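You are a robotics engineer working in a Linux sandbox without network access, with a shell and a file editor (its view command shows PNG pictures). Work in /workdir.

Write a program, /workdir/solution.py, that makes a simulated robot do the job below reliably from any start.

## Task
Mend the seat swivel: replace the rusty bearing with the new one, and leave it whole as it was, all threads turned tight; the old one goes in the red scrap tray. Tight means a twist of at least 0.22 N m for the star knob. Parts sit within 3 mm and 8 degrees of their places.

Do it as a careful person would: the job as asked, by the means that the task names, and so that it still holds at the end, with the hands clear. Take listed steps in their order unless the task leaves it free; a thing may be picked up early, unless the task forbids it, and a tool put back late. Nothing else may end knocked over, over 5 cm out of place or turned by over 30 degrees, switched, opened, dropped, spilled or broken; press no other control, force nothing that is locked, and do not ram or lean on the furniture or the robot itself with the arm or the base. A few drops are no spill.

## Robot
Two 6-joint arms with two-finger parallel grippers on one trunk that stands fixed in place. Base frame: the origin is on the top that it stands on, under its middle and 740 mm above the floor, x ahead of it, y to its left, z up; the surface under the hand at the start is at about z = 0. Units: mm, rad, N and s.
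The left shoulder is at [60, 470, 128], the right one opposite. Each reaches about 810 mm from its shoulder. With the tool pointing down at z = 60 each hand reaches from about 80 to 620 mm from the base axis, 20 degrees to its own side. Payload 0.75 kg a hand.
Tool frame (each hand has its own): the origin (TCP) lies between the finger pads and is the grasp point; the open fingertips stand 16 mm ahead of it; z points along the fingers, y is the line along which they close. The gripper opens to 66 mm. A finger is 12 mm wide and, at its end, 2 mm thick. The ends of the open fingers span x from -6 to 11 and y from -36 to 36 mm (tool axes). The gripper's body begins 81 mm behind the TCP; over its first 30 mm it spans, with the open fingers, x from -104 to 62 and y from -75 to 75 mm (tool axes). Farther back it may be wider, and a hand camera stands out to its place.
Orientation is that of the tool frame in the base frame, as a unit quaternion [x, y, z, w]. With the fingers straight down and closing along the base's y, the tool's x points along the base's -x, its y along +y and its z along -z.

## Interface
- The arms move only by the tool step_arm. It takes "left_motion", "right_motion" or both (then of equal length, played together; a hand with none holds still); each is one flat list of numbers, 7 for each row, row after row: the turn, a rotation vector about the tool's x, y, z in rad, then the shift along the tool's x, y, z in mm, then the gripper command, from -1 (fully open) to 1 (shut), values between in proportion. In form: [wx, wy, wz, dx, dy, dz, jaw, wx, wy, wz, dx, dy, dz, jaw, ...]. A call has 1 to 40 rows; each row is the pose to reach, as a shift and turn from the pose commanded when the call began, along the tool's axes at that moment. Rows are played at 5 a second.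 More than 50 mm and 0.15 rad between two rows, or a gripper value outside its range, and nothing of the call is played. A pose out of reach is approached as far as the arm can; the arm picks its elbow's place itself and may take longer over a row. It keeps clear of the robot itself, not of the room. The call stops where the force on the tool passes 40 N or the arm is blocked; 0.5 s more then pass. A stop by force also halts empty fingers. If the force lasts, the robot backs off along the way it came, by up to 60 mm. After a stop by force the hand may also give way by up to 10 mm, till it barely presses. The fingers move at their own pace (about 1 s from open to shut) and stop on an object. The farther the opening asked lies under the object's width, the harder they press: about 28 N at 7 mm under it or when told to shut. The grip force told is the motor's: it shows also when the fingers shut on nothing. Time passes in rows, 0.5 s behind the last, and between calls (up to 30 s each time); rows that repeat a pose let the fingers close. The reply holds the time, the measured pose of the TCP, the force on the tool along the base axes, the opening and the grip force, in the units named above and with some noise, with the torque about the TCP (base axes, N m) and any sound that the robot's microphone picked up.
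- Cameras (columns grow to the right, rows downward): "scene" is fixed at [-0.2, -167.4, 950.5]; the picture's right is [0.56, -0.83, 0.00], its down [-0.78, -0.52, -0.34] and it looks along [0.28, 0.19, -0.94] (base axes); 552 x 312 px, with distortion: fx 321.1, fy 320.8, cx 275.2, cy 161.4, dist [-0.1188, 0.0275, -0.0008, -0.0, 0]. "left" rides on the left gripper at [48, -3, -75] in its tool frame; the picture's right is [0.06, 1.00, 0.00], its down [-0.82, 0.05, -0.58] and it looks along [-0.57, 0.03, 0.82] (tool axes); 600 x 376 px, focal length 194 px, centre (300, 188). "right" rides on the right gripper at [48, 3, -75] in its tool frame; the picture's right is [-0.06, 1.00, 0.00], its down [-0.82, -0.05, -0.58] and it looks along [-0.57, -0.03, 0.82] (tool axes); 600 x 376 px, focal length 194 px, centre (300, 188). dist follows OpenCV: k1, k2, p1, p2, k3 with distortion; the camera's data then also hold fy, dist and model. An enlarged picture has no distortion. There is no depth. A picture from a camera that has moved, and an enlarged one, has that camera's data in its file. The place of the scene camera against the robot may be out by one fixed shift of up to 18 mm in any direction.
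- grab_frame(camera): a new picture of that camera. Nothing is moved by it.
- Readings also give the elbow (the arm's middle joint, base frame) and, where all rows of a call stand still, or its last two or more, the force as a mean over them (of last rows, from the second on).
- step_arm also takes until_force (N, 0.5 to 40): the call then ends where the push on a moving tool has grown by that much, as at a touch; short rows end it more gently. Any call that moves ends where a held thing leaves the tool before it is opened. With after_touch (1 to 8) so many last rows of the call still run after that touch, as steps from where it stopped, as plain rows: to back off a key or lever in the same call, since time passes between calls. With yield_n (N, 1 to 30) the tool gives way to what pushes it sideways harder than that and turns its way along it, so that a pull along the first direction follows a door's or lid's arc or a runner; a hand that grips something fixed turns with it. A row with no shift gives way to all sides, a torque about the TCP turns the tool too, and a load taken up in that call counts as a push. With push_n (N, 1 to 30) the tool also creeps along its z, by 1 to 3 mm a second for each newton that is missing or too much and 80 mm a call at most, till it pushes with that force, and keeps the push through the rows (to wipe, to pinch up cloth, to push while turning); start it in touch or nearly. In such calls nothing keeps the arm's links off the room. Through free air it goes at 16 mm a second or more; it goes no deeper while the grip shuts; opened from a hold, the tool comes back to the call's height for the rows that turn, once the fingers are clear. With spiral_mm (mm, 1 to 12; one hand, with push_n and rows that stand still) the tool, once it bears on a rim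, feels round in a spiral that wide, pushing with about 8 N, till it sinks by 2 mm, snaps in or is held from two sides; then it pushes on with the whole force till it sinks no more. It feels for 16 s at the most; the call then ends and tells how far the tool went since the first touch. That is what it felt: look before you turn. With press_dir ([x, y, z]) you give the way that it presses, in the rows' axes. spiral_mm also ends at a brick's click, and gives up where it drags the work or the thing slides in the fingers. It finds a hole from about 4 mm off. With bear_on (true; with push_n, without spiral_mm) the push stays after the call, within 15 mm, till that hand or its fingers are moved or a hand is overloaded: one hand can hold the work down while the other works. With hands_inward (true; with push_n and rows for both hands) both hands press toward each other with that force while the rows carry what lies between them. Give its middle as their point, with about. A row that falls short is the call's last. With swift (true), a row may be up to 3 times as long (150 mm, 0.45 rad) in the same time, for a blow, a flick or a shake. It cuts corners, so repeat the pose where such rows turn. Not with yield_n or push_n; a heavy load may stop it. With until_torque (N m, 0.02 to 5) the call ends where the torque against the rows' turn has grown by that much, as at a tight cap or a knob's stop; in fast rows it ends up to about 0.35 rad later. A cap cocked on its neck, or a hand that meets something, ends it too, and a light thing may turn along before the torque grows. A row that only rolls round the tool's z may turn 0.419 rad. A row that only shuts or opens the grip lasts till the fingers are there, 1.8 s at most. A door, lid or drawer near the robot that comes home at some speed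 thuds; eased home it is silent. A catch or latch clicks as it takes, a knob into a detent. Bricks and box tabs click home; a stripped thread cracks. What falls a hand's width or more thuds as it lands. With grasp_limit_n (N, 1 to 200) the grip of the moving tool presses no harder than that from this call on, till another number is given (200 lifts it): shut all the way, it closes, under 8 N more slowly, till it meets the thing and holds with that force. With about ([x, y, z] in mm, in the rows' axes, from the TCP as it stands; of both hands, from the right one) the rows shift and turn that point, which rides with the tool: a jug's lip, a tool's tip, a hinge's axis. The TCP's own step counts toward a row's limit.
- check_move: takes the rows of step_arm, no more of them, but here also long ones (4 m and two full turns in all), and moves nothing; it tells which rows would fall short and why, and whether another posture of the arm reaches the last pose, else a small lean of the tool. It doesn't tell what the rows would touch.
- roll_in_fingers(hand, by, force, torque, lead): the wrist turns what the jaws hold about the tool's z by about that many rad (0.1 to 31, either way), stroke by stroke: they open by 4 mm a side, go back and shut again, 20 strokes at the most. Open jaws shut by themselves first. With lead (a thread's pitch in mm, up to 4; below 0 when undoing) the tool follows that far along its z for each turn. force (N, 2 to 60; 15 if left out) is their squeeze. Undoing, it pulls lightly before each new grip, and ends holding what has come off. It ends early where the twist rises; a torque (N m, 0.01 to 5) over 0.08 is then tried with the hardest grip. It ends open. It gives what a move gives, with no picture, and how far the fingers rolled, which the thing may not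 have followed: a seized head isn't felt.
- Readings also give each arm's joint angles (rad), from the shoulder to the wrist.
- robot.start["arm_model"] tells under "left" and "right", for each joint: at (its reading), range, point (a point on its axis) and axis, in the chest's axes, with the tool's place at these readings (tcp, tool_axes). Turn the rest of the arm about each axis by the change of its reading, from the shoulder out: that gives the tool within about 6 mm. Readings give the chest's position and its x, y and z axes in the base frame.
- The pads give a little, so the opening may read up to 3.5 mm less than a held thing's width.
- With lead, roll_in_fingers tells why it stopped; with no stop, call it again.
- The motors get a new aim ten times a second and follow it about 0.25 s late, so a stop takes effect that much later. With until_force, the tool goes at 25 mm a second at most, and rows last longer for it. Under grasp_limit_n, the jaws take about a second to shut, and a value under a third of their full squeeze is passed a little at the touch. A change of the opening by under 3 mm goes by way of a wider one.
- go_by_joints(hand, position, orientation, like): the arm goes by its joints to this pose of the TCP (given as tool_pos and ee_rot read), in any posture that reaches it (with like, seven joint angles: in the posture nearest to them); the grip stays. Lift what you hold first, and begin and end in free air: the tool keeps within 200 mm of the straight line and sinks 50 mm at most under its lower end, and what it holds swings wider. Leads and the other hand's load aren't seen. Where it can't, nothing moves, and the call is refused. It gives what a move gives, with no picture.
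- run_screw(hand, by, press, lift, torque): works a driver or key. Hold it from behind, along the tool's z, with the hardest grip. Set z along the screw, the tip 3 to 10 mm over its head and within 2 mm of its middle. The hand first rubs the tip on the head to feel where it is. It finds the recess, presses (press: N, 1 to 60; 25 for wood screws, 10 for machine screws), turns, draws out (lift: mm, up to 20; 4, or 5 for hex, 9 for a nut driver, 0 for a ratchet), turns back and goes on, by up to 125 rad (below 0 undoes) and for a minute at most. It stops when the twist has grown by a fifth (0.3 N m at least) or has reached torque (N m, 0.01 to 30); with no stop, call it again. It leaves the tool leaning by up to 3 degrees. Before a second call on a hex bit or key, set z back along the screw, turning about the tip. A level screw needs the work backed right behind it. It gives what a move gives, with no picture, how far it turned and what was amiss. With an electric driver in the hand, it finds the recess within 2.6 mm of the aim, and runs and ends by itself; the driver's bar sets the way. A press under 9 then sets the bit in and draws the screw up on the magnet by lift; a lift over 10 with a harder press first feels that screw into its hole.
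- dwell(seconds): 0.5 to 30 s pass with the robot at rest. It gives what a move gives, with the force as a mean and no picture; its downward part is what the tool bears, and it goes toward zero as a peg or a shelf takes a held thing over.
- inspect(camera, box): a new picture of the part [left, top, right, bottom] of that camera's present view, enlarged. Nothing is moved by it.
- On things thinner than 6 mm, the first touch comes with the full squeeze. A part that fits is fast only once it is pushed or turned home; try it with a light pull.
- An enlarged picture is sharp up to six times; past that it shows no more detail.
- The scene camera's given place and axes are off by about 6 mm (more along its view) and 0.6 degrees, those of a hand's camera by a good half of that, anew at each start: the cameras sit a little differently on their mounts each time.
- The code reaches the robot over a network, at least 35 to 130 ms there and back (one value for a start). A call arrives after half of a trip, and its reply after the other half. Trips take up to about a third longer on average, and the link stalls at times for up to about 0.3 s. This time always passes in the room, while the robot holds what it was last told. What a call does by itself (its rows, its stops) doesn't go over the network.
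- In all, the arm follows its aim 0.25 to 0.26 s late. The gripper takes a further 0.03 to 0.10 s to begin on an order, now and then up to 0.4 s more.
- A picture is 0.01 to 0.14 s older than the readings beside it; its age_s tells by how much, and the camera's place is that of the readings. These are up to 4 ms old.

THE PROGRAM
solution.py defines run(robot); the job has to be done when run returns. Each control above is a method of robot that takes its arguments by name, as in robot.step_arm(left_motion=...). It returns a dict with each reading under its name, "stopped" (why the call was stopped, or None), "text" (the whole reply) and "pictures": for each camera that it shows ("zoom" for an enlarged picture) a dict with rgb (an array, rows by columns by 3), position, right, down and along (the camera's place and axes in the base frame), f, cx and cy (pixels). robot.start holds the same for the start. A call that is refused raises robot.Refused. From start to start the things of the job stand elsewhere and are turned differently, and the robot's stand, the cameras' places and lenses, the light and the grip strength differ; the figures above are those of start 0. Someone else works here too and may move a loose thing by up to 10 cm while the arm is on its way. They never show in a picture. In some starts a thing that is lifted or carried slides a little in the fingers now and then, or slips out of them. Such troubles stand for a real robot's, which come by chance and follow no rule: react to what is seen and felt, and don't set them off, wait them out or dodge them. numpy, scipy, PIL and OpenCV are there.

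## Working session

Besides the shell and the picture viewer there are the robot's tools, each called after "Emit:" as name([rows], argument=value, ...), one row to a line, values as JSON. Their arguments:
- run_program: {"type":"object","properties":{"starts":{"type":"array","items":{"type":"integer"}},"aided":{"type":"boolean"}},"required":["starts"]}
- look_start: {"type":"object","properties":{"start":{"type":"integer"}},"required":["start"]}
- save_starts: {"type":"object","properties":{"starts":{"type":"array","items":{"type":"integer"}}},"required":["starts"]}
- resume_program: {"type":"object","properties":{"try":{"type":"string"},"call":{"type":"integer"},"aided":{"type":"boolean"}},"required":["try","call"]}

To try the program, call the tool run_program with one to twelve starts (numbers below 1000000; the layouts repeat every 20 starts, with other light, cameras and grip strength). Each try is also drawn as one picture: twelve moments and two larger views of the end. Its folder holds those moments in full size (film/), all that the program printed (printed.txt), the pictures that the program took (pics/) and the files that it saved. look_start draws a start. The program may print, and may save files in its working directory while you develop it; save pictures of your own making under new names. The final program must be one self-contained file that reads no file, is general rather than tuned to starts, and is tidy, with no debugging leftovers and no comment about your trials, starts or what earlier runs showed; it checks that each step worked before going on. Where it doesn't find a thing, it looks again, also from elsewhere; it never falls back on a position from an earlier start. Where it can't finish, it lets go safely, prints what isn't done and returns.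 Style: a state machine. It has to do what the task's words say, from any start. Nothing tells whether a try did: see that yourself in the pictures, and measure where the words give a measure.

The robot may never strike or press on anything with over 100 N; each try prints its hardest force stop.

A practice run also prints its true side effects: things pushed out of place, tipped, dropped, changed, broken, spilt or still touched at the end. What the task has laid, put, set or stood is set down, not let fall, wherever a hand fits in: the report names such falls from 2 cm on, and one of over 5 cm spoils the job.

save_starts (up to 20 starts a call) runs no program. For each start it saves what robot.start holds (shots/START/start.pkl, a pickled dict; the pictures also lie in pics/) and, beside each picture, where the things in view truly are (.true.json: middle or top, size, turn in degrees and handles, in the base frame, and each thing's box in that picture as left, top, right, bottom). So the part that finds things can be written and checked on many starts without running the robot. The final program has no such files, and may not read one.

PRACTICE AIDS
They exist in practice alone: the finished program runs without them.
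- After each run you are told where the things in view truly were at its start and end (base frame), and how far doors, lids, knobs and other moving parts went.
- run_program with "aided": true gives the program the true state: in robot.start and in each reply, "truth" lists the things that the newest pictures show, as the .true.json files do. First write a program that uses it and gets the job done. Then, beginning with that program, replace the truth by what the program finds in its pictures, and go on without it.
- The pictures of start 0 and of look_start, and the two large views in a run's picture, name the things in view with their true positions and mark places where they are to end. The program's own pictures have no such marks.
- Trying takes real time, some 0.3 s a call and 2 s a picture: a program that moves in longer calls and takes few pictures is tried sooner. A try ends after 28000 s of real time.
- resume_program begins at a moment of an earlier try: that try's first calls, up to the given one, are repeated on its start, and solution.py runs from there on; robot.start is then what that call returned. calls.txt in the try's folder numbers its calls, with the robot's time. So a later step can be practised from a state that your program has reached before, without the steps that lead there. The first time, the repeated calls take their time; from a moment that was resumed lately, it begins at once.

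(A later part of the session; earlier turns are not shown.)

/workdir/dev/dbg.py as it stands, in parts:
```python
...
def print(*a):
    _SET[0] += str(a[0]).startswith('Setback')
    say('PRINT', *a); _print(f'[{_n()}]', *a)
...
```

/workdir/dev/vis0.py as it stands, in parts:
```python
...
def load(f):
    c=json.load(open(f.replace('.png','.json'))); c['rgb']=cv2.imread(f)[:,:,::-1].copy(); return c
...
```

```bash
cd /workdir; mkdir -p dev/src_029; cp src/* dev/src_029/; awk -F'[][]' '$2>=168 && $2<=200' runs/029_start86/say.txt | cut -c1-330; echo ------; awk -F'[][]' '$2>=462 && $2<=510' runs/029_start86/say.txt | cut -c1-260
```

```text
[168]   see brass collar 283/285=0.99 z 100.8 tint [0.33 1.34] off [0.02 0.04 0.19] [-0.23  0.16 -0.  ]
[168] STATE grasp brass collar table right t 255.8
[174] settle 5 [0.14 0.1  0.01] [0.94 0.28 0.29] push 5.7
[175] shut brass collar 28.4 [1.06 0.56 0.05]
[175] STATE lift brass collar table right t 268.6
[178]   see brass collar 198/201=0.99 z 135.5 tint [0.33 1.5 ] off [ 0.44 -0.29 -0.44] [-0.4  0.1  0. ]
[179]   see stand 258/261=0.99
[179] sight right innov [ 0.07 -0.23 -0.02] [-0.13 -0.27  0.3 ] left [-0.41 -0.1  -0.01] J6 -0.02
[179] STATE carry brass collar table right t 271.4
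[179] aim brass collar table 0.0 [165.  40.   0.]
[180]   >> step_arm {} stopped in row 9 (right hand): the held thing left the tool; the commanded pose is now the measured one | heard: thud | stopped in row 9 (right hand): the held thing left the tool; the commanded pose is now the measured one
[180] PRINT Setback: the arm was stopped
[180] STATE recover brass collar table right t 274.4
[181] STATE take_stock brass collar table right t 276.4
[182]   see brass collar 4/198=0.02 z 4.5 tint [0.01 0.02] off [1.57 6.97 4.52] [-0.02 -0.    0.  ]
[182]   see brass collar tip1.6 1/106=0.01 z 0.0 tint [0.01 0.02] off [ 0.34 -0.01  0.  ] [ 0.    0.   -0.03]
[184]   see brass collar 183/185=0.99 z -0.5 tint [0.28 1.18] off [ 0.52  0.63 -0.54] [-0.22  0.1  -0.  ]
[184] STATE choose brass collar table right t 276.4
[184] plan spider table strain 10.7 right (np.float64(0.25), np.float64(0.57))
[184] STATE approach spider table right t 276.4
[188]   see stand 255/272=0.94
[188] sight right innov [-0.1  -0.11  0.1 ] [-0.83  0.16 -0.09] left [-0.03  0.02  0.  ] J6 -0.66
[189]   see spider 441/453=0.97 z 72.0 tint [0.21 0.11] off [0.02 0.19 0.03] [-0.31 -0.01  0.03]
[191]   see stand 278/285=0.98
[191] sight right innov [-0.09 -0.04 -0.08] [0.06 0.11 0.43] left [0.01 0.04 0.07] J6 -0.67
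[192]   see spider 443/454=0.98 z 72.0 tint [0.2  0.11] off [-0.05  0.07 -0.04] [-0.35 -0.03 -0.04]
[192] STATE grasp spider table right t 287.0
[194] settle 1 [-0.05  0.19 -0.32] [ 0.25 -0.31  0.11] push 3.9
[195] shut spider 39.7 [ 0.5  -0.07 -0.74]
[195] STATE lift spider table right t 294.0
[198]   see spider 343/349=0.98 z 138.6 tint [0.23 0.12] off [-0.09 -0.6  -0.  ] [-0.22 -0.17 -0.72]
[199]   see stand 222/227=0.98
[199] sight right innov [0.11 0.07 0.11] [-0.03 -0.84 -2.19] left [-0.1  -0.73  0.12] J6 -0.64
[199] STATE carry spider table right t 297.4
[199] aim spider table 0.0 [ 155. -100.    0.]
------
[462]   lower -0.0 [0.29 0.73] push 11.1 -0.2 [ 9.2 13.6  3. ]
[463]   lower -0.1 [0.32 0.64] push 16.3 2.9 [10.9 16.5  6.4]
[464]   lower -0.0 [0.34 0.65] push 17.8 5.0 [10.  16.   8.5]
[464] inserted star knob over rest -0.0 [0.34 0.65]
[464] STATE screw star knob post right t 666.3
[466] stroke 139.5 14.8 -0.01
[467]   eased -10.7 [-5.7 -7.5 -6.2] 139.6
[468]   pull -0.0 -20.6
[470] STATE wind star knob post right t 676.3
[473]   see stand 282/289=0.98
[473] sight right innov [0.07 0.   0.05] [-0.24 -0.14  0.11] left [-0.   -0.08  0.01] J6 -2.39
[474]   see star knob 270/285=0.95 z 116.5 tint [ 0.02 -0.02] off [-1.08  0.89 -0.04] [0.06 0.14 2.39]
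[474] knob [  0.63   0.36 116.46] -163.64088367655094
[474] STATE grasp star knob post right t 680.0
[476] settle 2 [-0.08 -0.03  0.2 ] [ 0.79  0.66 -1.2 ] push 13.5
[477] shut star knob 39.7 [-0.73  0.38 -0.98]
[477] STATE screw star knob post right t 686.4
[479] stroke 137.4 0.1 0.08
[480] STATE wind star knob post right t 694.4
[483]   see stand 281/293=0.96
[483] sight right innov [ 0.32 -0.1  -0.04] [-0.15 -0.48 -0.26] left [-0.14 -0.34 -0.07] J6 -2.22
[484]   see star knob 260/285=0.91 z 115.6 tint [ 0.03 -0.01] off [0.94 0.58 0.22] [0.23 0.03 0.54]
[484] knob [  0.56   0.17 115.59] -102.28975736953656
[484] STATE grasp star knob post right t 698.2
[492] settle 8 [-0.47  0.41  0.11] [-0.58 -0.1  -6.57] push 12.2
[492] PRINT Setback: the hand does not get to its place
[492] STATE recover star knob post right t 715.2
[494] STATE take_stock star knob post right t 718.0
[498]   see stand 238/263=0.90
[498] sight right innov [-0.31  0.29 -0.07] [0.52 0.97 0.31] left [0.61 0.72 0.23] J6 -0.01
[499]   see star knob 219/230=0.95 z 116.4 tint [-0.   -0.09] off [ 0.87 -0.51  3.87] [-0.86 -0.2   0.27]
[499] STATE choose star knob post right t 723.0
[499] plan star knob post strain 40.7 right (np.float64(0.0), np.float64(-0.27))
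[499] STATE approach star knob post right t 723.0
[502]   see stand 241/248=0.97
[502] sight right innov [ 0.17 -0.39  0.05] [-0.7  -0.82 -0.36] left [-0.79 -0.42 -0.11] J6 0.26
[503]   see star knob 262/275=0.95 z 116.2 tint [ 0.02 -0.06] off [-0.27 -0.13 -0.18] [-0.19 -0.44 -0.24]
[503] STATE wind star knob post right t 728.6
[505]   see stand 292/300=0.97
[505] sight right innov [ 0.02 -0.1  -0.  ] [0.13 0.33 0.16] left [-0.05  0.1   0.04] J6 -2.25
[506]   see star knob 272/281=0.97 z 116.9 tint [ 0.03 -0.03] off [-1.21  1.48  0.68] [ 0.2   0.35 -0.06]
[506] knob [  0.95   0.41 116.86] -102.31801459670409
[506] STATE grasp star knob post right t 732.2
[508] settle 1 [-0.11  0.29 -0.01] [0.69 0.52 0.74] push 4.5
[509] shut star knob 39.7 [-1.4   0.09 -1.65]
[509] STATE screw star knob post right t 738.0
```

```bash
cd /workdir; awk -F'[][]' '$2>=225 && $2<=262' runs/029_start94/say.txt | cut -c1-330
```

```text
[226]   see stand 524/531=0.99
[226] sight right innov [ 0.04 -0.15 -0.11] [-0.45 -0.21 -0.15] left [-0.1  -0.05 -0.11] J6 -0.0
[227]   see rusty bearing 311/324=0.96 z 56.6 tint [0.58 0.55] off [ 0.38 -0.05  0.58] [-0.16  0.15  0.  ]
[229]   see stand 462/482=0.96
[229] sight right innov [-0.01 -0.    0.05] [ 0.32  0.17 -0.35] left [ 0.03  0.02 -0.05] J6 -0.0
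[230]   see rusty bearing 298/341=0.87 z 56.3 tint [0.6  0.58] off [ 0.08  0.03 -0.25] [-0.27  0.17  0.  ]
[230] STATE grasp rusty bearing tray right t 342.4
[233] settle 2 [ 0.03 -0.02 -0.32] [0.17 0.57 0.72] push 3.7
[234] shut rusty bearing 51.3 [ 0.61 -0.03  0.44]
[234] STATE lift rusty bearing tray right t 350.0
[237]   see rusty bearing 225/253=0.89 z 145.2 tint [0.6 0.6] off [ 0.15  0.25 -0.52] [ 0.26 -0.07 -0.  ]
[238]   see stand 374/377=0.99
[238] sight right innov [ 0.19 -0.12  0.02] [-0.69 -0.6   0.2 ] left [-0.32 -0.36  0.06] J6 -0.01
[238] STATE carry rusty bearing tray right t 354.1
[238] aim rusty bearing tray 18.0 [ 347.53 -272.87    4.  ]
[239]   >> step_arm {} stopped in row 14 (right hand): the held thing left the tool; the commanded pose is now the measured one | heard: thud | stopped in row 14 (right hand): the held thing left the tool; the commanded pose is now the measured one
[239] PRINT Setback: the arm was stopped
[239] STATE recover rusty bearing tray right t 357.9
[240] STATE take_stock rusty bearing tray right t 359.7
[241]   see rusty bearing 30/270=0.11 z 6.4 tint [0.82 0.07] off [-14.97  12.48   6.42] [-0.01 -0.02 -0.  ]
[241]   see rusty bearing tip1.6 25/155=0.16 z 0.3 tint [0.8  0.07] off [-15.31   6.9    0.28] [ -0.59  -1.14 -66.92]
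[243]   see rusty bearing 267/289=0.92 z 1.5 tint [0.55 0.49] off [-0.52 -0.1   1.48] [ 0.2   0.11 -0.  ]
[243] STATE choose rusty bearing tray right t 359.7
[243] plan rusty bearing tray strain 35.9 right (np.float64(0.14), np.float64(0.5))
[243] STATE approach rusty bearing tray right t 359.7
[246]   see rusty bearing 238/273=0.87 z 1.0 tint [0.59 0.52] off [ 0.5   0.17 -0.45] [-0.39  0.02  0.  ]
[246]   see rusty bearing tip1.6 57/173=0.33 z 2.7 tint [0.56 0.52] off [ 6.72 -0.76  2.74] [ -1.2   -4.72 -16.65]
[248]   see rusty bearing 221/288=0.77 z 1.0 tint [0.63 0.51] off [-0.19  0.88 -0.06] [-0.13 -0.05  0.  ]
[248]   see rusty bearing tip1.6 78/200=0.39 z -2.4 tint [0.53 0.5 ] off [10.43 -0.82 -2.42] [  0.72  -2.51 -16.41]
[250]   see rusty bearing 226/294=0.77 z 1.2 tint [0.63 0.5 ] off [-0.78 -0.06  1.24] [-0.15  0.1   0.  ]
[250]   see rusty bearing tip1.6 90/201=0.45 z -5.6 tint [0.54 0.49] off [ -1.2  -10.21  -5.62] [-0.7   0.32 64.54]
[251]   see rusty bearing 89/238=0.37 z 10.4 tint [0.61 0.45] off [ 9.91 -9.68 10.36] [ 0.36 -0.8  -0.  ]
[251]   see rusty bearing tip1.6 61/114=0.54 z -0.4 tint [0.53 0.48] off [  7.72 -11.28  -0.35] [0.35 1.19 7.23]
[252]   see rusty bearing 183/299=0.61 z 2.0 tint [0.64 0.52] off [15.83  3.62  1.98] [ 0.03 -0.67 -0.  ]
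[252]   see rusty bearing tip1.6 74/197=0.38 z -5.9 tint [0.53 0.52] off [11.22  9.66 -5.86] [ -1.78  -1.13 -84.76]
[253]   see rusty bearing 0/0=0.00 z -5.0 tint [0. 0.] off [ -1.62 -11.82  -6.03] [0. 0. 0.]
[253]   see rusty bearing tip1.6 0/0=0.00 z -1.0 tint [0. 0.] off [-11.97  10.27  -1.01] [  0.     0.   -97.11]
[255]   see rusty bearing 227/288=0.79 z 2.0 tint [0.62 0.49] off [-0.48  1.54  0.97] [-0.06 -0.08 -0.  ]
[255]   see rusty bearing tip1.6 89/198=0.45 z -4.6 tint [0.53 0.47] off [ 9.08 -0.95 -4.56] [  0.3    0.47 -38.46]
[255] STATE choose rusty bearing tray right t 368.2
[255] plan rusty bearing tray strain 32.9 right (np.float64(0.14), np.float64(0.5))
[255] STATE approach rusty bearing tray right t 368.2
[257]   see rusty bearing 242/285=0.85 z 0.3 tint [0.6  0.51] off [ 0.39 -1.43 -1.65] [-0.25 -0.02 -0.  ]
[257]   see rusty bearing tip1.6 66/183=0.36 z -1.2 tint [0.55 0.51] off [ 6.66 -2.81 -1.23] [ -0.51  -2.38 -23.35]
[259]   see rusty bearing 231/288=0.80 z 0.8 tint [0.62 0.52] off [-0.28  0.32  0.5 ] [-0.31 -0.02  0.  ]
[259]   see rusty bearing tip1.6 78/194=0.40 z -3.8 tint [0.55 0.52] off [10.33 -2.1  -3.78] [ -1.4   -6.7  -19.06]
[259] STATE grasp rusty bearing tray right t 378.1
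```

```bash
cd /workdir; cat src/e_see.py; python - <<'E'
import pickle, numpy as np
np.set_printoptions(precision=1, suppress=True, linewidth=200)
L=pickle.load(open('runs/029_start86/log.pkl','rb'))['log']
for k in range(482,494):
    n,kw,r=L[k]
    m=kw.get('right_motion')
    print(k+1,n, np.array(m).reshape(-1,7)[-1][3:6] if m else '', np.array(r['right_tool_pos']), np.array(r['right_contact_force']), np.round(r['right_joint angles'],3))
E
ls runs/029_start94/f024[89]* runs/029_start94/f025[05]*
```

```text
# ---------------------------------------------------------------- finding things

TABLE = np.array([[40.0, -480.0], [590.0, 480.0]])
CELL = 1.5


def blobs(mask, least):
    count, labels, stats, _ = cv2.connectedComponentsWithStats(mask.astype(np.uint8))
    return [labels == k for k in np.argsort(-stats[:, 4]) if k and stats[k, 4] >= least]


def on_plane(picture, pixels, z):
    """Where the rays through the pixels meet the level plane at that height."""
    rays = picture.rays(pixels) @ picture.camera[:3, :3].T
    eye = picture.camera[:3, 3]
    return eye + rays * (z - eye[2]) / np.minimum(rays[..., 2:], -0.05)


def find_stand(picture):
    """The stand's pose in the camera's frame, searched for in the whole picture. A mere corner of it won't do."""
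    green = cv2.GaussianBlur((picture.rgb * picture.white) @ GREENER.astype(np.float32), (0, 0), 1) > 9
    joined = cv2.morphologyEx(green.astype(np.uint8), cv2.MORPH_CLOSE, np.ones((25, 25), np.uint8))
    blind = picture.mask(picture.hand, 4)
    edges = stand_edges([drum(26, 56, 133)])
    best = Fit(np.eye(4))
    for region in blobs(joined, 200)[:5]:
        spots = on_plane(picture, np.argwhere(region & green)[:, ::-1], 15.0)
        middle = (np.percentile(spots, 2, axis=0) + np.percentile(spots, 98, axis=0)) / 2
        if not (150 < middle[0] < 520 and abs(middle[1]) < 330):
            continue
        for yaw in np.arange(-6, 6) * np.pi / 12:
            guess = inv(picture.camera) @ pose(rot_z(yaw), (middle[0], middle[1], 0.0))
            steps = grid(0, 0, [-0.09, 0, 0.09], span(36, 4), span(36, 4), [-15, 0, 15])
            fit = locate(picture, edges, guess, [0.06, 0.06, 0.3, 60, 60, 25], steps, blind, 2.5, keep=1, spacing=3)
            whole = picture.inside(picture.project(apply(fit.frame, PLATE))).mean() > 0.7
            if whole and fit.found > best.found and fit.share > 0.45:
                best = fit
    return best


def from_above(picture, z):
    """The table as a map with rows along x, true for what lies at the height z, and which cells of it were seen."""
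    xs, ys = np.meshgrid(*[np.arange(low, high, CELL) for low, high in TABLE.T], indexing="ij")
    points = apply(inv(picture.camera), np.stack([xs, ys, np.full(xs.shape, z)], -1))
    pixels = picture.project(points)
    seen = picture.inside(pixels) & (points[..., 2] > 20) & ~picture.covered(pixels, picture.mask(picture.hand, 4))
    return picture.sample(pixels) * picture.white, seen


def grain(image, contrast):
    """The direction of the edges in each cell, as a vector at twice their angle that is as long as they are clear."""
    soft = cv2.GaussianBlur(np.atleast_3d(image).astype(np.float32), (0, 0), 0.7)
    down, along = (np.atleast_3d(slope) for slope in np.gradient(soft, axis=(0, 1)))
    strength = (down ** 2 + along ** 2).mean(2) + contrast ** 2
    return np.dstack([(down ** 2 - along ** 2).mean(2) / strength, (2 * down * along).mean(2) / strength])


def candidates(picture, thing, ground, most):
    """The likeliest poses of a thing that lies at the height `ground`, by its shape from above and its colour."""
    image, seen = from_above(picture, ground + thing.level)
    edges = cv2.GaussianBlur(grain(image, 2.5) * seen[..., None], (0, 0), 0.5 + thing.radius / 50)
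    coloured = (thing.has_colour(image) & seen).astype(np.float32)
    yaws = np.arange(0.0, thing.period, 8.0 / thing.radius) if thing.period else [0.0]
    scores = []
    for yaw in yaws:
        plan = thing.plan(yaw, CELL)
        outline = grain(plan, 60.0)
        agreed = sum(cv2.filter2D(edges[..., k], -1, outline[..., k], borderType=cv2.BORDER_CONSTANT) for k in (0, 1))
        cover = cv2.filter2D(coloured, -1, plan / plan.sum(), borderType=cv2.BORDER_CONSTANT)
        scores.append(agreed / np.linalg.norm(outline, axis=2).sum() * np.clip(2 * cover, 0, 1))
    best, turn = np.max(scores, 0), np.argmax(scores, 0)
    found = []
    while len(found) < most and best.max() > 0.2:
        cell = np.unravel_index(best.argmax(), best.shape)
        found.append(pose(rot_z(yaws[turn[cell]]), (*(TABLE[0] + CELL * np.array(cell)), ground)))
        cv2.circle(best, (int(cell[1]), int(cell[0])), int(thing.radius / CELL), 0.0, -1)
    return found


def match(picture, thing, guess, reach, turn=0.1, tilt=0.015, hidden_by=(), depth=None):
    """The thing's fit, with its true pose, if the picture shows it within `reach` mm and `turn` rad of the guess.
    `depth` is how far off its height may be, if that is known better."""
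    frame, depth = inv(picture.camera) @ guess, depth or reach
    blind = picture.mask(picture.hand + [apply(inv(picture.camera), body) for body in hidden_by], 3)
    distance = max(np.linalg.norm(frame[:3, 3]), 50.0)
    step = max(3.5 * distance / picture.f, reach / 9)
    blur = step * picture.f / distance
    turn_step = 1.5 * step / thing.radius
    steps = grid(0, 0, span(turn_step, turn_step) if thing.period else 0, span(reach, step), span(reach, step),
                 span(depth, 0.8 * distance * turn_step))
    steps[:, 3:] = steps[:, 3:] * [1, 1, 0] + steps[:, 5:] * unit(inv(frame)[:3, 3])
    doubt = [tilt, tilt, 0.3 if thing.period else 1e-4, reach + 2, reach + 2, depth + 2]
    turns = span(turn, 3 * turn_step) if thing.period and turn > 1.5 * turn_step else [0.0]
    fit = max((locate(picture, thing.edges, frame @ pose(rot_z(angle)), doubt, steps, blind, blur, keep=2)
               for angle in turns), key=Fit.merit)
    shown = picture.mask([apply(fit.frame, body) for body in thing.bodies]) > blind
    colour = np.median(picture.rgb[shown], axis=0) * picture.white if shown.any() else np.ones(3)  # dev
    show(thing.name + (f' tip{thing.tip:.1f}' if thing.tip else ''), picture, fit, 'z', round((picture.camera @ fit.frame)[2, 3], 1), 'tint', np.log(np.maximum(colour[:2], 4) / np.maximum(colour[1:], 4)), 'off', (inv(frame) @ fit.frame)[:3, 3], np.degrees(rotvec(inv(frame) @ fit.frame)))  # dev
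    if fit.share > thing.proof and fit.found > 40 and thing.has_colour(picture.rgb[shown] * picture.white).sum() > 0.3 * shown.sum():
        return Fit(picture.camera @ fit.frame, fit.found, fit.sought)
    return None


def match_stand(picture, guess, on_post, proof):
    """The fit of the stand near its guessed pose, or None. The search widens till nearly all of its outline is found."""
    frame, blind, edges = inv(picture.camera) @ guess, picture.mask(picture.hand, 5), stand_edges(on_post)
    best, doubt = Fit(frame), [0.04] * 3 + [30.0] * 3
    tilted = [(24, 8.0, tilt) for tilt in 0.05 * np.r_[np.eye(2), -np.eye(2)]]
    for reach, blur, tilt in [(6, 3.0, (0, 0)), (36, 8.0, (0, 0))] + tilted:
        steps = grid(*tilt, span(reach / 400, 0.03), span(reach, blur / 2), span(reach, blur / 2), span(reach, 12))
        fit = locate(picture, edges, frame, doubt, steps, blind, blur)
        best = max(best, fit, fit_pose(picture, edges, frame, doubt, blind, 20, 4.0, fit.frame), key=Fit.merit)
        if best.share > 0.93:
            break
    show("stand", picture, best)  # dev
    return best if best.share > proof and best.found > 50 else None
runs/029_start94/f0248_060_rusty_bearing.jpg
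runs/029_start94/f0248_061_rusty_bearing_tip1.6.jpg
runs/029_start94/f0250_062_rusty_bearing.jpg
runs/029_start94/f0250_063_rusty_bearing_tip1.6.jpg
runs/029_start94/f0255_070_rusty_bearing.jpg
runs/029_start94/f0255_071_rusty_bearing_tip1.6.jpgTraceback (most recent call last):
  File "<stdin>", line 7, in <module>
KeyError: 'right_tool_pos'
```

```bash
cd /workdir; python - <<'E'
import pickle, numpy as np
np.set_printoptions(precision=1, suppress=True, linewidth=200)
L=pickle.load(open('runs/029_start86/log.pkl','rb'))['log']
for k in range(479,494):
    n,kw,r=L[k]
    m=kw.get('right_motion')
    if m: print(k+1,n, np.array(m).reshape(-1,7)[-1][3:6], np.array(r['right_tool_pos']), np.array(r['right_contact_force']), r['right_joint angles'])
E
python dev/mont.py v/m1.png 2 runs/029_start94/f0243*rusty_bearing.jpg runs/029_start94/f0246*rusty_bearing.jpg runs/029_start94/f0248_060_rusty_bearing.jpg runs/029_start94/f0255_070_rusty_bearing.jpg; cat src/c_models.py
```

```text
480 step_arm [0. 0. 0.] [352.5 -14.9 135.8] [6.5 8.8 2.8] [0.99, 0.731, 0.0, 0.759, 0.026, 1.665, 2.784]
481 step_arm [0. 0. 0.] [352.3 -16.1 143.2] [ 0.5  1.5 -1. ] [0.99, 0.733, 0.0, 0.733, 0.026, 1.695, 0.105]
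482 step_arm [0. 0. 0.] [352.9 -16.5 143.7] [-0.6 -0.7 -1.5] [0.988, 0.733, 0.0, 0.731, 0.024, 1.693, -2.217]
485 step_arm [0.6 0.3 4.6] [353.1 -17.1 141.5] [5.6 9.7 3.7] [0.988, 0.731, 0.0, 0.74, 0.024, 1.688, -2.255]
486 step_arm [ 0.4 -0.3  2. ] [353.8 -15.6 147.6] [0.8 2.  4.3] [0.988, 0.738, 0.0, 0.709, 0.024, 1.707, -2.255]
487 step_arm [-0.2  0.8  6.9] [352.5 -17.2 135.9] [2.7 3.3 3.2] [0.988, 0.737, 0.0, 0.75, 0.024, 1.682, -2.25]
488 step_arm [ 0.7 -0.3 -2.5] [354.7 -16.8 142.5] [1.9 2.9 3.8] [0.984, 0.74, 0.0, 0.723, 0.026, 1.698, -2.25]
489 step_arm [-0.9 -0.2  2.8] [354.  -17.5 136.8] [2.8 4.2 3.2] [0.984, 0.744, 0.0, 0.733, 0.026, 1.695, -2.25]
490 step_arm [-0.4 -0.7 -1.8] [354.2 -15.8 141.2] [1.6 3.3 3.1] [0.986, 0.75, 0.0, 0.707, 0.026, 1.71, -2.253]
491 step_arm [-0.6  0.6  1.8] [353.4 -17.2 132.3] [7.7 9.9 3. ] [0.986, 0.75, 0.0, 0.738, 0.026, 1.691, -2.253]
492 step_arm [-0.1 -0.3 -5.4] [352.9 -16.8 132.5] [ 8.9 14.   3.2] [0.988, 0.749, 0.0, 0.738, 0.026, 1.691, -2.251]
493 step_arm [ -0.8   0.1 -36.9] [354.4 -16.4 163.9] [ 4.1  4.6 -3.7] [0.988, 0.747, 0.0, 0.637, 0.021, 1.765, -2.251]
494 step_arm [ 0.  -0.2 -5.3] [353.8 -16.  167.6] [ 2.1  3.7 -3. ] [0.988, 0.74, 0.0, 0.635, 0.023, 1.766, -2.251]


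# ---------------------------------------------------------------- shapes of the things (mm, origin under their axis)

GREENER = np.array([-0.7, 1.0, -0.3])
REDDER = np.array([1.0, -0.6, -0.4])
DARKER = np.full(3, -1 / 3)
SHANK_TOP = 101.0
POST_TOP = 121.0
THREAD_START = 117.7
ARM_TOP = 84.0
TRAY_FLOOR = 4.0

PLATE = block([-60, 60], [-75, 75], [1.8, 19.0], 2.6)
PLATE_TOP = block([-58, 58], [-73, 73], [18.9, 19.0])
FOOT = block([-44.9, 44.9], [-44.9, 44.9], [19.0, 25.0], 3.0)
PEDESTAL = drum(22.2, 25, 56)
RIBS = star(np.array([[x, y, z] for x, z in ((20, 25), (43, 25), (20, 50)) for y in (-3, 3)], float), 4)
BOLTS = star(np.r_[ring(5.8, 29, 6), ring(5.8, 25, 6)] + [34, 34, 0], 4)
SHANK = np.r_[drum(7.03, 56, SHANK_TOP - 1), ring(6.03, SHANK_TOP)]
SHANK_END = drum(7.03, SHANK_TOP - 3, SHANK_TOP)
STUD = np.r_[drum(3.95, SHANK_TOP, POST_TOP - 1.5), ring(3.05, POST_TOP)]
KNOB_UNDERSIDE = [ring(8.8, 0), ring(4.0, 0)]
TRUNK = np.r_[drum(52, 0, 70), ring(45, 140)]
PADS = shift(2.5, 0.0, 10.0)
HAND_CORNERS = np.array([[9.0, 0, 16], [-6, 0, 16], [63, 0, -68], [-104, 0, -81]])


def finger_bodies(opening):
    one = np.array([[8.9, 0, 16], [-0.8, 0, 16], [8.9, 2, 16], [-0.8, 2, 16],
                    [19.4, 5.7, -40], [-21.2, 5.7, -40], [19.4, 29.5, -40], [-21.2, 29.5, -40]]) + [0, opening / 2, 0]
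    return [one, one * [1, -1, 1]]


def finger_roots(opening):
    one = block([-24, 17], [6, 75], [-56, -22]) + [0, opening / 2, 0]
    return [one, one * [1, -1, 1]]


def finger_edges(opening):
    return [Edge(body, DARKER, 8, where=lambda points: points[:, 2] > -12) for body in finger_bodies(opening)]


def hand_room(points, opening):
    """About how far (mm) the nearest of some points, given in the tool's frame, keeps from the hand."""
    x, y, height = points[:, 0], np.abs(points[:, 1]), 16.0 - points[:, 2]
    fingers = np.max([-height, y - np.minimum(opening / 2 + 2 + 0.8 * height, 78), x - 9 - 0.25 * height,
                      -1 - 0.4 * height - x], axis=0)
    body = np.max([np.where(x > 20, 70, 92) - height, y - 78, x - 70, -108 - x], axis=0)
    return min(fingers.min(), body.min())


def skin(body):
    """Points all round a convex body, at its top and half way up."""
    corners = cv2.convexHull(body[:, :2].astype(np.float32))[:, 0]
    line = np.concatenate([np.linspace(a, b, int(np.linalg.norm(b - a) / 6) + 1, endpoint=False)
                           for a, b in zip(corners, np.roll(corners, -1, 0))])
    return np.concatenate([np.c_[line, np.full(len(line), z)] for z in (body[:, 2].max(), body[:, 2].mean())])


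STAND_POINTS = np.concatenate([skin(body) for body in [PLATE, FOOT, PEDESTAL, SHANK, STUD] + BOLTS])
CLEAR_AREA = skin(block([-600, 165], [-480, 395], [0, 85]))[::3]


class Thing:
    """A loose thing: its colour and shape, and its pose when it was last seen.

    `tints` bounds the logarithms of its red over green and of its green over blue. A picture must show the share
    `proof` of its outlines.
    """

    def __init__(self, name, tints, shape, proof=0.78):
        self.name, self.tints, self.proof = name, np.array(tints), proof
        self.frame, self.tip, self.fallen = None, 0.0, False
        self.take_shape(*shape)

    def take_shape(self, bodies, holes, edges, level, period):
        """`level` is the height of the outline that it is known by from above, and `period` the turn after which it
        looks the same (0 if it is round)."""
        self.bodies, self.holes, self.edges, self.level, self.period = bodies, holes, edges, level, period
        self.points = np.concatenate([skin(body) for body in bodies] + bodies)
        self.radius = np.linalg.norm(self.points[:, :2], axis=1).max()
        self.height = self.points[:, 2].max()

    def move_to(self, frame):
        """Note that it stands level at this pose; of the turns that look alike, at the one nearest to its last."""
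        last = yaw_of(frame if self.frame is None else self.frame)
        self.frame = pose(rot_z(last + (wrap(yaw_of(frame) - last, self.period) if self.period else 0.0)), frame[:3, 3])

    def forms(self):
        """The thing in each way that it may lie."""
        return [self]

    def plan(self, yaw, cell):
        """Its shape from above, as a mask with rows along x."""
        half = int(self.radius / cell) + 4
        out = np.zeros((2 * half + 1, 2 * half + 1), np.uint8)
        for shapes, value in ((self.bodies, 255), (self.holes, 0)):
            for shape in shapes:
                corners = np.round(16 * ((shape @ rot_z(yaw).T)[:, 1::-1] / cell + half)).astype(np.int32)
                cv2.fillConvexPoly(out, cv2.convexHull(corners), value, cv2.LINE_AA, 4)
        return out.astype(np.float32)

    def has_colour(self, colours):
        colours = np.maximum(colours, 4.0)
        tint = np.log(colours[..., :2] / colours[..., 1:])
        return ((tint > self.tints[:, 0]) & (tint < self.tints[:, 1])).all(-1)


class Part(Thing):
    """A part of the swivel. It belongs on the post at the height `seat`, and is a close fit from the height `entry` down.

    The fingers pinch it `pinch` above its underside, where it is `width` wide, leaning by one of `leans` to gain
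    reach; `load` is about its weight (kg). Once it has fallen it may lie tipped by one of the angles `falls`, and is
    then pinched at its point `waist`.
    """

    def __init__(self, name, tints, shape, seat, entry, pinch, width, load, leans=(0.14, 0.25, 0.36), falls=(), waist=None):
        super().__init__(name, tints, shape)
        self.seat, self.entry, self.pinch, self.width, self.load = seat, entry, pinch, width, load
        self.leans, self.falls, self.waist = leans, falls, waist
        self.upright = shape, pinch, leans, self.proof
        self.next_tip, self.righting = 0.0, np.eye(4)

    def forms(self):
        return [copy(self).lie(tip) for tip in (0.0,) + self.falls * self.fallen]

    def placed(self, tip):
        """The upright part's pose when it lies tipped like this, with its waist over the origin."""
        turn, points = rot([0.0, tip, 0.0]), np.concatenate(self.upright[0][0])
        return pose(turn, (-(turn @ self.waist)[0] if tip else 0.0, 0.0, -(points @ turn[2]).min()))

    def lie(self, tip):
        """Take the shape and grip that it has when tipped like this, and work out the swing that rights it a step."""
        shape, self.pinch, self.leans, self.proof = self.upright
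        self.tip, self.next_tip = tip, np.pi / 2 if tip == np.pi else 0.0
        if tip:
            placed, swing = self.placed(tip), tip - self.next_tip
            bodies = [apply(placed, body) for body in shape[0]]
            rims = [Edge(apply(placed, rim), None, 4) for rim in KNOB_UNDERSIDE if tip == np.pi]
            shape = bodies, [], silhouette(bodies) + rims, 20.0, 2 * np.pi if shape[-1] else np.pi
            self.pinch, self.proof = max(apply(placed, self.waist)[2], 12.0), 0.7
            self.leans = 0.0, 0.25, -0.25, 0.555 * swing, -0.445 * swing
            self.righting = placed @ inv(self.placed(self.next_tip))
        self.take_shape(*shape)
        return self


def silhouette(bodies):
    return [Edge(body, None, 5, [other for other in bodies if other is not body]) for body in bodies]


def make_knob():
    """The star knob. After a fall it may lie on its hub and two lobes, on two lobes alone, or upside down."""
    quarter = np.linspace(0, np.pi / 2, 4)
    lobe = []
    for z, way in ((13.97, -1), (22.52, 1)):
        for slope in quarter:
            radius, height = 2.27 + 1.53 * np.cos(slope), z + way * 1.53 * np.sin(slope)
            lobe += [[16.84 + radius * np.cos(turn), 1.19 + radius * np.sin(turn), height] for turn in quarter]
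            lobe.append([0.0, 2.28 + radius, height])
    bodies = star(np.r_[lobe, np.multiply(lobe, [1, -1, 1])], 5, np.pi) + [drum(8.8, 0, 15)]
    return Part("star knob", ((-0.35, 0.15), (-0.4, 0.15)), (bodies, [], silhouette(bodies), 20.0, 2 * np.pi / 5),
                seat=109.5, entry=POST_TOP, pinch=13.0, width=39.5, load=0.05,
                leans=(0.0,), falls=(0.96, np.pi / 2, np.pi), waist=(-4.0, 0.0, 17.0))


def make_disc(name, tints, width, height, bore, **handling):
    """A disc with a bore. After a fall it may stand on its edge."""
    body, hole = drum(width / 2, 0, height), ring(bore, height)
    edges = [Edge(ring(width / 2, height, 96), None, 4), Edge(hole, None, 4), Edge(body, None, 4, side=-1)]
    return Part(name, tints, ([body], [hole], edges, height, 0.0), width=width,
                falls=(np.pi / 2,), waist=(0.0, 0.0, height / 2), **handling)


def make_bearing(name, tints):
    return make_disc(name, tints, 52.0, 16.0, 7.6, seat=56.0, entry=SHANK_TOP, pinch=10.0, load=0.3)


def make_collar():
    tints = ((-0.25, 0.6), (0.3, 3.0))
    return make_disc("brass collar", tints, 30.0, 9.0, 4.53, seat=SHANK_TOP, entry=POST_TOP, pinch=7.8, load=0.05)


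def make_spider():
    hub, bore = drum(20, 0, 28), ring(7.57, 28)
    arms = star(block([10, 85], [-10.95, 10.95], [2, 11.93], 0.5), 4, np.pi / 4)
    holes = star(ring(3.57, 11.93, 24, (73, 0)), 4, np.pi / 4)
    edges = [Edge(ring(20, 28, 96), None, 3), Edge(bore, None, 3)] + [Edge(line, None, 4, [hub]) for line in arms + holes]
    return Part("spider", ((0.06, 0.5), (-0.15, 0.35)), ([hub] + arms, [bore] + holes, edges, 12.0, np.pi / 2),
                seat=72.0, entry=SHANK_TOP, pinch=20.0, width=40.0, load=0.4)


def make_tray():
    body = block([-65, 65], [-55, 55], [0, 30], 3.0)
    return Thing("scrap tray", ((0.5, 3.0), (-0.4, 0.36)), ([body], [], [Edge(body, REDDER, 12)], 25.0, np.pi), 0.66)


def stand_edges(on_post):
    """The outlines of the stand, less what the bodies on its post hide."""
    above = [PEDESTAL, SHANK, STUD] + RIBS + on_post
    top = max(body[:, 2].max() for body in on_post + [PEDESTAL])
    edges = [Edge(PLATE, GREENER, 5, above + BOLTS + [FOOT], pure=True),
             Edge(FOOT, -GREENER, 5, above + BOLTS, within=PLATE_TOP)]
    edges += [Edge(bolt[:6], -DARKER, 6, above) for bolt in BOLTS]
    if top < SHANK_TOP - 10:
        edges.append(Edge(SHANK, None, 5, [STUD], where=lambda points: points[:, 2] > top + 5))
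    if top < POST_TOP - 5:
        edges.append(Edge(STUD, None, 5, where=lambda points: points[:, 2] > max(top, SHANK_TOP) + 4))
    return edges
```

View /workdir/v/m1.png

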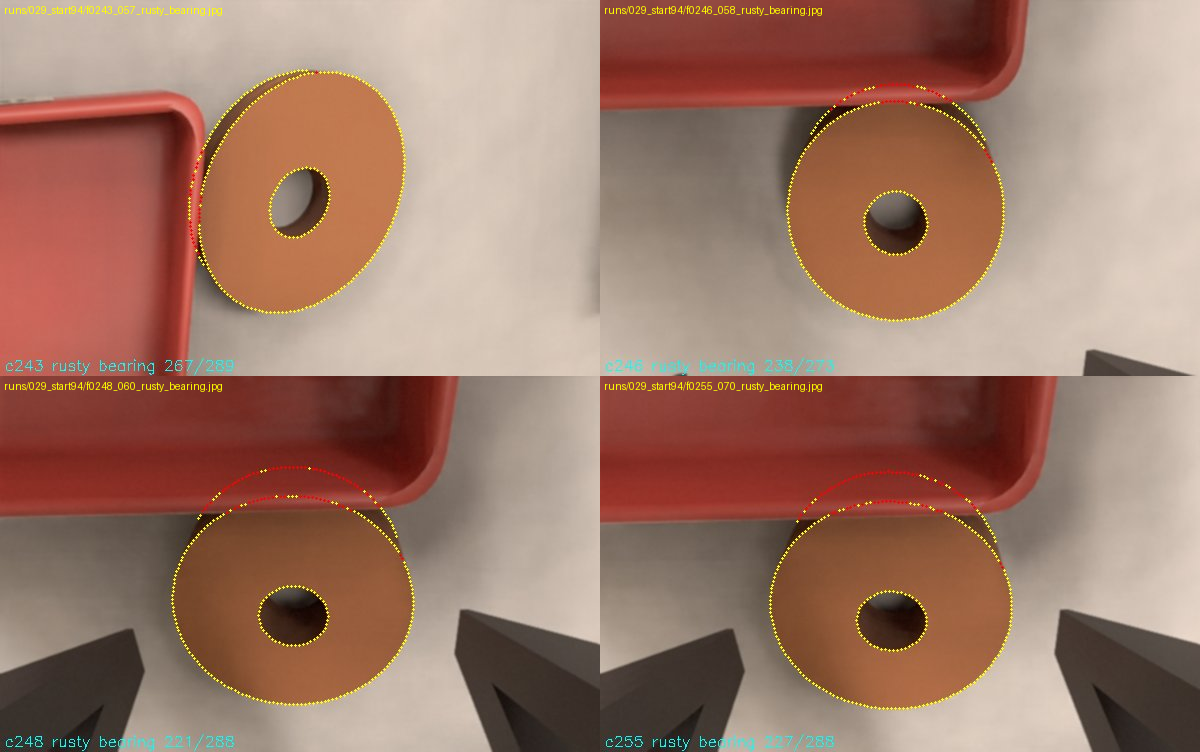

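```bash
cd /workdir; cat src/a_geom.py src/b_fit.py; cat dev/replay.py dev/snap.py; ls dev
```

```text
from copy import copy

import cv2
import numpy as np
from scipy.linalg import block_diag
from scipy.spatial import cKDTree
from scipy.spatial.transform import Rotation

# ---------------------------------------------------------------- geometry

DOWN = np.diag([-1.0, 1.0, -1.0])
UP = np.array([0.0, 0.0, 1.0])


def rot(vector):
    return Rotation.from_rotvec(vector).as_matrix()


def rotvec(matrix):
    return Rotation.from_matrix(matrix[:3, :3]).as_rotvec()


def rot_z(angle):
    return rot([0.0, 0.0, angle])


def pose(rotation=None, place=(0.0, 0.0, 0.0)):
    out = np.eye(4)
    if rotation is not None:
        out[:3, :3] = rotation
    out[:3, 3] = place
    return out


def shift(x=0.0, y=0.0, z=0.0):
    return pose(None, (x, y, z))


def inv(frame):
    return pose(frame[:3, :3].T, -frame[:3, :3].T @ frame[:3, 3])


def apply(frame, points):
    return np.asarray(points, float) @ frame[:3, :3].T + frame[:3, 3]


def unit(vector):
    return vector / np.maximum(np.linalg.norm(vector, axis=-1, keepdims=True), 1e-9)


def wrap(angle, period=2 * np.pi):
    return (angle + period / 2) % period - period / 2


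def yaw_of(frame):
    return np.arctan2(frame[1, 0], frame[0, 0])


def ring(radius, z, count=48, centre=(0.0, 0.0)):
    turn = np.arange(count) * 2 * np.pi / count
    return np.c_[centre[0] + radius * np.cos(turn), centre[1] + radius * np.sin(turn), np.full(count, float(z))]


def drum(radius, low, high):
    return np.r_[ring(radius, low), ring(radius, high)]


def block(xs, ys, zs, round_off=0.0):
    """Points whose convex hull is a box with rounded edges."""
    inset = np.array([round_off, -round_off])
    corners = np.array([[x, y, z] for x in xs + inset for y in ys + inset for z in zs + inset])
    if not round_off:
        return corners
    steps = (-1.0, -0.414, 0.0, 0.414, 1.0)
    ways = unit(np.array([[x, y, z] for x in steps for y in steps for z in steps if max(abs(x), abs(y), abs(z)) == 1]))
    middle = corners.mean(0)
    return np.concatenate([c + round_off * ways[(ways * (c - middle) >= 0).all(1)] for c in corners])


def star(points, count, first=0.0):
    return [points @ rot_z(first + 2 * np.pi * k / count).T for k in range(count)]


# ---------------------------------------------------------------- pictures and edge fitting

class Picture:
    """A hand camera's picture, with the camera's pose as the arm reads it."""

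    def __init__(self, data):
        self.rgb = cv2.GaussianBlur(np.asarray(data["rgb"], np.float32), (0, 0), 0.7)
        self.height, self.width = self.rgb.shape[:2]
        self.f = float(data["f"])
        self.centre = np.array([data["cx"], data["cy"]], float) - 0.5
        axes = np.array([data["right"], data["down"], data["along"]], float).T
        self.read = pose(Rotation.from_matrix(axes).as_matrix(), data["position"])
        self.white, self.camera, self.hand = np.ones(3, np.float32), self.read, []

    def project(self, points):
        return self.centre + self.f * points[..., :2] / np.maximum(points[..., 2:], 5.0)

    def rays(self, pixels):
        flat = (np.asarray(pixels, float) - self.centre) / self.f
        return np.concatenate([flat, np.ones(flat.shape[:-1] + (1,))], -1)

    def sample(self, pixels, image=None):
        pixels = np.asarray(pixels, np.float32)
        return cv2.remap(self.rgb if image is None else image, pixels[..., 0], pixels[..., 1],
                         cv2.INTER_LINEAR, borderMode=cv2.BORDER_REPLICATE)

    def inside(self, pixels, margin=3):
        return ((pixels >= margin) & (pixels < [self.width - margin, self.height - margin])).all(-1)

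    def mask(self, bodies, grow=0):
        """Pixels that convex bodies, given in the camera's frame, cover."""
        out = np.zeros((self.height, self.width), np.uint8)
        for body in bodies:
            if body[:, 2].max() > 5.0:
                flat = np.clip(self.project(body), -8000, 8000)
                cv2.fillConvexPoly(out, cv2.convexHull(np.round(flat).astype(np.int32)), 1)
        if grow >= 1:
            out = (cv2.distanceTransform(1 - out, cv2.DIST_L2, 3) <= grow).astype(np.uint8)
        return out

    def covered(self, pixels, mask):
        cols = np.clip(np.round(pixels[..., 0]).astype(int), 0, self.width - 1)
        rows = np.clip(np.round(pixels[..., 1]).astype(int), 0, self.height - 1)
        return mask[rows, cols] > 0


class Edge:
    """An outline of a model: the silhouette of a convex body, or a rim (a closed line that is seen whole).

    Going outward across it the colour `channel` falls (with no channel, the colour merely changes) by about
    `contrast` or more. It is not looked for where one of the bodies `hidden_by` lies in the same line of sight.
    """

    def __init__(self, points, channel=None, contrast=6.0, hidden_by=(), within=None, side=0, where=None, pure=False):
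        self.points, self.channel, self.contrast = points, channel, contrast
        self.hidden_by, self.within, self.side, self.where, self.pure = hidden_by, within, side, where, pure

    def trace(self, picture, frame, spacing):
        """Points along the outline in the camera's frame, and their outward normals in the picture."""
        points = apply(frame, self.points)
        if points[:, 2].min() < 10.0:
            return np.zeros((0, 3)), np.zeros((0, 2))
        flat = picture.project(points)
        order = cv2.convexHull(flat.astype(np.float32), returnPoints=False)[:, 0]
        order = np.r_[order, order[0]]
        runs = np.diff(flat[order], axis=0)
        length = np.r_[0.0, np.cumsum(np.linalg.norm(runs, axis=1) + 1e-6)]
        count = int(np.clip(length[-1] / spacing, 16, 600))
        at = (np.arange(count) + 0.5) * length[-1] / count
        k = np.searchsorted(length, at) - 1
        share = ((at - length[k]) / (length[k + 1] - length[k]))[:, None]
        traced = points[order[k]] * (1 - share) + points[order[k + 1]] * share
        normals = unit(np.c_[runs[k, 1], -runs[k, 0]])
        pixels = picture.project(traced)
        normals *= np.sign(((pixels - flat.mean(0)) * normals).sum(1))[:, None]
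        keep = picture.inside(pixels)
        if len(self.hidden_by):
            hiding = picture.mask([apply(frame, body) for body in self.hidden_by])
            keep &= ~picture.covered(pixels + 2.5 * normals, hiding)
        if self.within is not None:
            keep &= picture.covered(pixels + 4 * normals, picture.mask([apply(frame, self.within)]))
        if self.where is not None:
            keep &= self.where(apply(inv(frame), traced))
        if self.side:
            upward = picture.project(traced + frame[:3, 2]) - pixels
            keep &= self.side * (unit(upward) * normals).sum(1) > 0.1
        return traced[keep], normals[keep]

    def response(self, picture, pixels, normals, reach):
        """How strong an edge lies at each whole pixel step along the normals, in units of the contrast."""
        steps = np.arange(-reach - 3, reach + 4)
        line = pixels[:, None] + steps[None, :, None] * normals[:, None]
        across = 1.5 * np.c_[-normals[:, 1], normals[:, 0]][:, None]
        colour = sum(picture.sample(line + k * across) for k in (-1, 0, 1)) / 3 * picture.white
        fall = colour[:, 2:-4] - colour[:, 4:-2]
        if self.channel is None:
            strength = np.linalg.norm(fall, axis=2) / np.sqrt(3)
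        else:
            strength = np.maximum(fall @ np.asarray(self.channel, np.float32), 0.0)
        allowed = picture.inside(line[:, 3:-3], 2)
        if self.pure:
            level = colour @ np.asarray(self.channel, np.float32)
            allowed &= level[:, 6:] < 0.3 * level[:, :-6]
        return strength / self.contrast, allowed


class Fit:
    """A fitted pose: how much of the outline was found, and the covariance of its turn and shift."""

    def __init__(self, frame, found=0, sought=0, covariance=None, marks=()):
        self.frame, self.found, self.sought, self.marks = frame, found, sought, marks
        self.share = found / max(sought, 1)
        self.covariance = np.eye(6) * 1e6 if covariance is None else covariance

    def merit(self):
        return self.found - 0.3 * (self.sought - self.found)


def nudge(frame, step):
    """The frame after a turn about its own origin and a shift, both along its own axes."""
    return frame @ pose(rot(step[:3]), step[3:])


def edge_peaks(picture, edges, frame, blind, reach, spacing):
    """For points along the outlines: how they move with the pose, and the likeliest edges near each."""
    rows = []
    for edge in edges:
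        points, normals = edge.trace(picture, frame, spacing)
        pixels = picture.project(points)
        if blind is not None:
            seen = ~picture.covered(pixels, blind)
            points, normals, pixels = points[seen], normals[seen], pixels[seen]
        if not len(points):
            continue
        strength, allowed = edge.response(picture, pixels, normals, reach)
        before, here, after = strength[:, :-2], strength[:, 1:-1], strength[:, 2:]
        peak = (here > before) & (here >= after) & (here > 0.4) & allowed[:, 1:-1]
        offset = np.arange(-reach + 1, reach) + 0.5 * (after - before) / np.maximum(2 * here - before - after, 1e-6)
        worth = np.where(peak, here / (here + 1.0), 0.0)
        if blind is not None:
            worth *= ~picture.covered(pixels[:, None] + np.where(peak, offset, 0.0)[..., None] * normals[:, None], blind)
        pull = np.c_[normals, -(normals * points[:, :2]).sum(1) / points[:, 2]] * (picture.f / points[:, 2:])
        pull = pull @ frame[:3, :3]
        rows.append((np.c_[np.cross(apply(inv(frame), points), pull), pull], np.where(peak, offset, 0.0), worth, pixels))
    return [np.concatenate(column) for column in zip(*rows)] if rows else None


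def fit_pose(picture, edges, guess, doubt, blind=None, reach=12, spacing=5.0, start=None):
    """Pull a model's outlines onto the picture's edges.

    `guess` is the model's pose in the camera's frame and `doubt` how far off it may be: three turns (rad) and three
    shifts (mm) along its own axes. The search begins `reach` pixels wide and narrows down.
    """
    frame = guess if start is None else start
    belief = np.diag(1.0 / np.square(doubt))
    width = float(reach)
    for last in (False,) * 4 + (True,):
        peaks = edge_peaks(picture, edges, frame, blind, int(max(width, 4)) + 2, spacing)
        if peaks is None:
            return Fit(frame)
        slopes, offsets, worth, pixels = peaks
        strayed = np.r_[rotvec(inv(guess) @ frame), (inv(guess) @ frame)[:3, 3]]
        step = np.zeros(6)
        for _ in range(4):
            sigma = max(width / 2, 0.9)
            miss = offsets - (slopes @ step)[:, None]
            liking = worth ** 3 * np.exp(-0.5 * (miss / sigma) ** 2)
            best = np.arange(len(miss)), liking.argmax(1)
            weight = liking[best] / (liking[best] + 0.05) / (1 + (miss[best] / sigma) ** 2) / (3 * sigma ** 2)
            normal = slopes.T @ (slopes * weight[:, None]) + belief
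            step = np.linalg.solve(normal, slopes.T @ (weight * offsets[best]) - belief @ strayed)
            width *= (1.8 / max(reach, 1.8)) ** (1 / 13)
        frame = nudge(frame, step)
        if last:
            hit = (np.abs(miss[best]) < 1.3) & (worth[best] > 0)
            return Fit(frame, int(hit.sum()), len(hit), np.linalg.inv(normal), (pixels, hit, miss[best]))


def grid(*spans):
    """All steps (three turns, three shifts) made of the given values; a number stands for itself alone."""
    return np.stack(np.meshgrid(*[np.atleast_1d(span) for span in spans], indexing="ij"), -1).reshape(-1, 6).astype(float)


def span(extent, step):
    return np.linspace(-extent, extent, 2 * int(np.ceil(extent / step)) + 1)


def search(picture, edges, guess, steps, blind=None, blur=2.0, keep=3):
    """The few poses, out of the guess nudged by each step, whose outlines agree best with the picture."""
    soft = cv2.GaussianBlur(picture.rgb, (0, 0), blur / 2) * picture.white
    turns = guess[:3, :3] @ Rotation.from_rotvec(steps[:, :3]).as_matrix()
    places = apply(guess, steps[:, 3:])
    score = np.zeros(len(steps))
    for edge in edges:
        points, normals = edge.trace(picture, guess, 3.0 * blur)
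        if not len(points):
            continue
        local = apply(inv(guess), points).astype(np.float32)
        image = soft if edge.channel is None else soft @ np.asarray(edge.channel, np.float32)
        for k in range(0, len(steps), 4000):
            some = slice(k, k + 4000)
            pixels = picture.project(local @ turns[some].transpose(0, 2, 1) + places[some, None])
            fall = picture.sample(pixels - blur * normals, image) - picture.sample(pixels + blur * normals, image)
            strength = (np.linalg.norm(fall, axis=2) / np.sqrt(3) if edge.channel is None else fall) / edge.contrast
            worth = strength / (np.abs(strength) + 2.0)
            unseen = ~picture.inside(pixels) if blind is None else ~picture.inside(pixels) | picture.covered(pixels, blind)
            score[some] += np.where(unseen, 0.15, worth).sum(1)
    corners = apply(guess, np.concatenate([edge.points[::max(1, len(edge.points) // 8)] for edge in edges]))
    chosen, outlines = [], []
    for k in np.argsort(-score)[:60]:
        frame = nudge(guess, steps[k])
        outline = picture.project(apply(frame @ inv(guess), corners))
        if all(np.abs(outline - other).max() > 3 * blur for other in outlines):
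            chosen.append(frame)
            outlines.append(outline)
        if len(chosen) == keep:
            break
    return chosen


def locate(picture, edges, guess, doubt, steps, blind=None, blur=2.0, keep=3, spacing=4.0):
    """Search coarsely, refine the best few poses and return the one with the most outline found."""
    fits = [fit_pose(picture, edges, guess, doubt, blind, int(2 * blur + 2), spacing, start)
            for start in search(picture, edges, guess, steps, blind, blur, keep)]
    return max(fits, key=Fit.merit)
"""replay.py RUN [CALL]: run the current sources against a recorded try."""
import sys, glob, pickle, os, shutil
src = ''.join(open(f).read() for f in sorted(glob.glob('/workdir/src/*.py'))) + open('/workdir/dev/dbg.py').read()
open('/tmp/replay_src.py', 'w').write(src)
exec(compile(src, '/tmp/replay_src.py', 'exec'))
past = pickle.load(open(glob.glob(f'/workdir/runs/{sys.argv[1]}*/log.pkl')[0], 'rb'))
_OUT[0] = '/workdir/v/replay'; shutil.rmtree(_OUT[0], True); os.makedirs(_OUT[0])
run(None, past, int(sys.argv[2]) if len(sys.argv) > 2 else None)
import sys, glob, pickle, os
src = ''.join(open(f).read() for f in sorted(glob.glob('/workdir/src/*.py'))) + open('/workdir/dev/dbg.py').read()
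open('/tmp/replay_src.py', 'w').write(src)
exec(compile(src, '/tmp/replay_src.py', 'exec'))
_OUT[0] = '/workdir/v/replay'; os.makedirs(_OUT[0], exist_ok=True)
def snap(run, call):
    past = pickle.load(open(glob.glob(f'/workdir/runs/{run}/log.pkl')[0], 'rb'))
    return _load(past['snap'][call], None)[0], past
P1.pkl
an1.py
base.py
build.py
bundle.py
common.py
creep.py
dbg.py
dims1.py
dims2.py
dims3.py
e1.py
e2.py
e3.py
e4.py
e5.py
e6.py
e7.py
ed.py
geo1.py
geo2.py
geo3.py
geo4.py
geo5.py
geo6.py
jt.py
jt2.py
kin.py
lg.py
mkset.py
mont.py
pic.py
replay.py
set005.pkl
snap.py
src_011
src_016
src_024
src_025
src_026
src_029
src_old
t1.py
t2.py
t3.py
vis0.py
```

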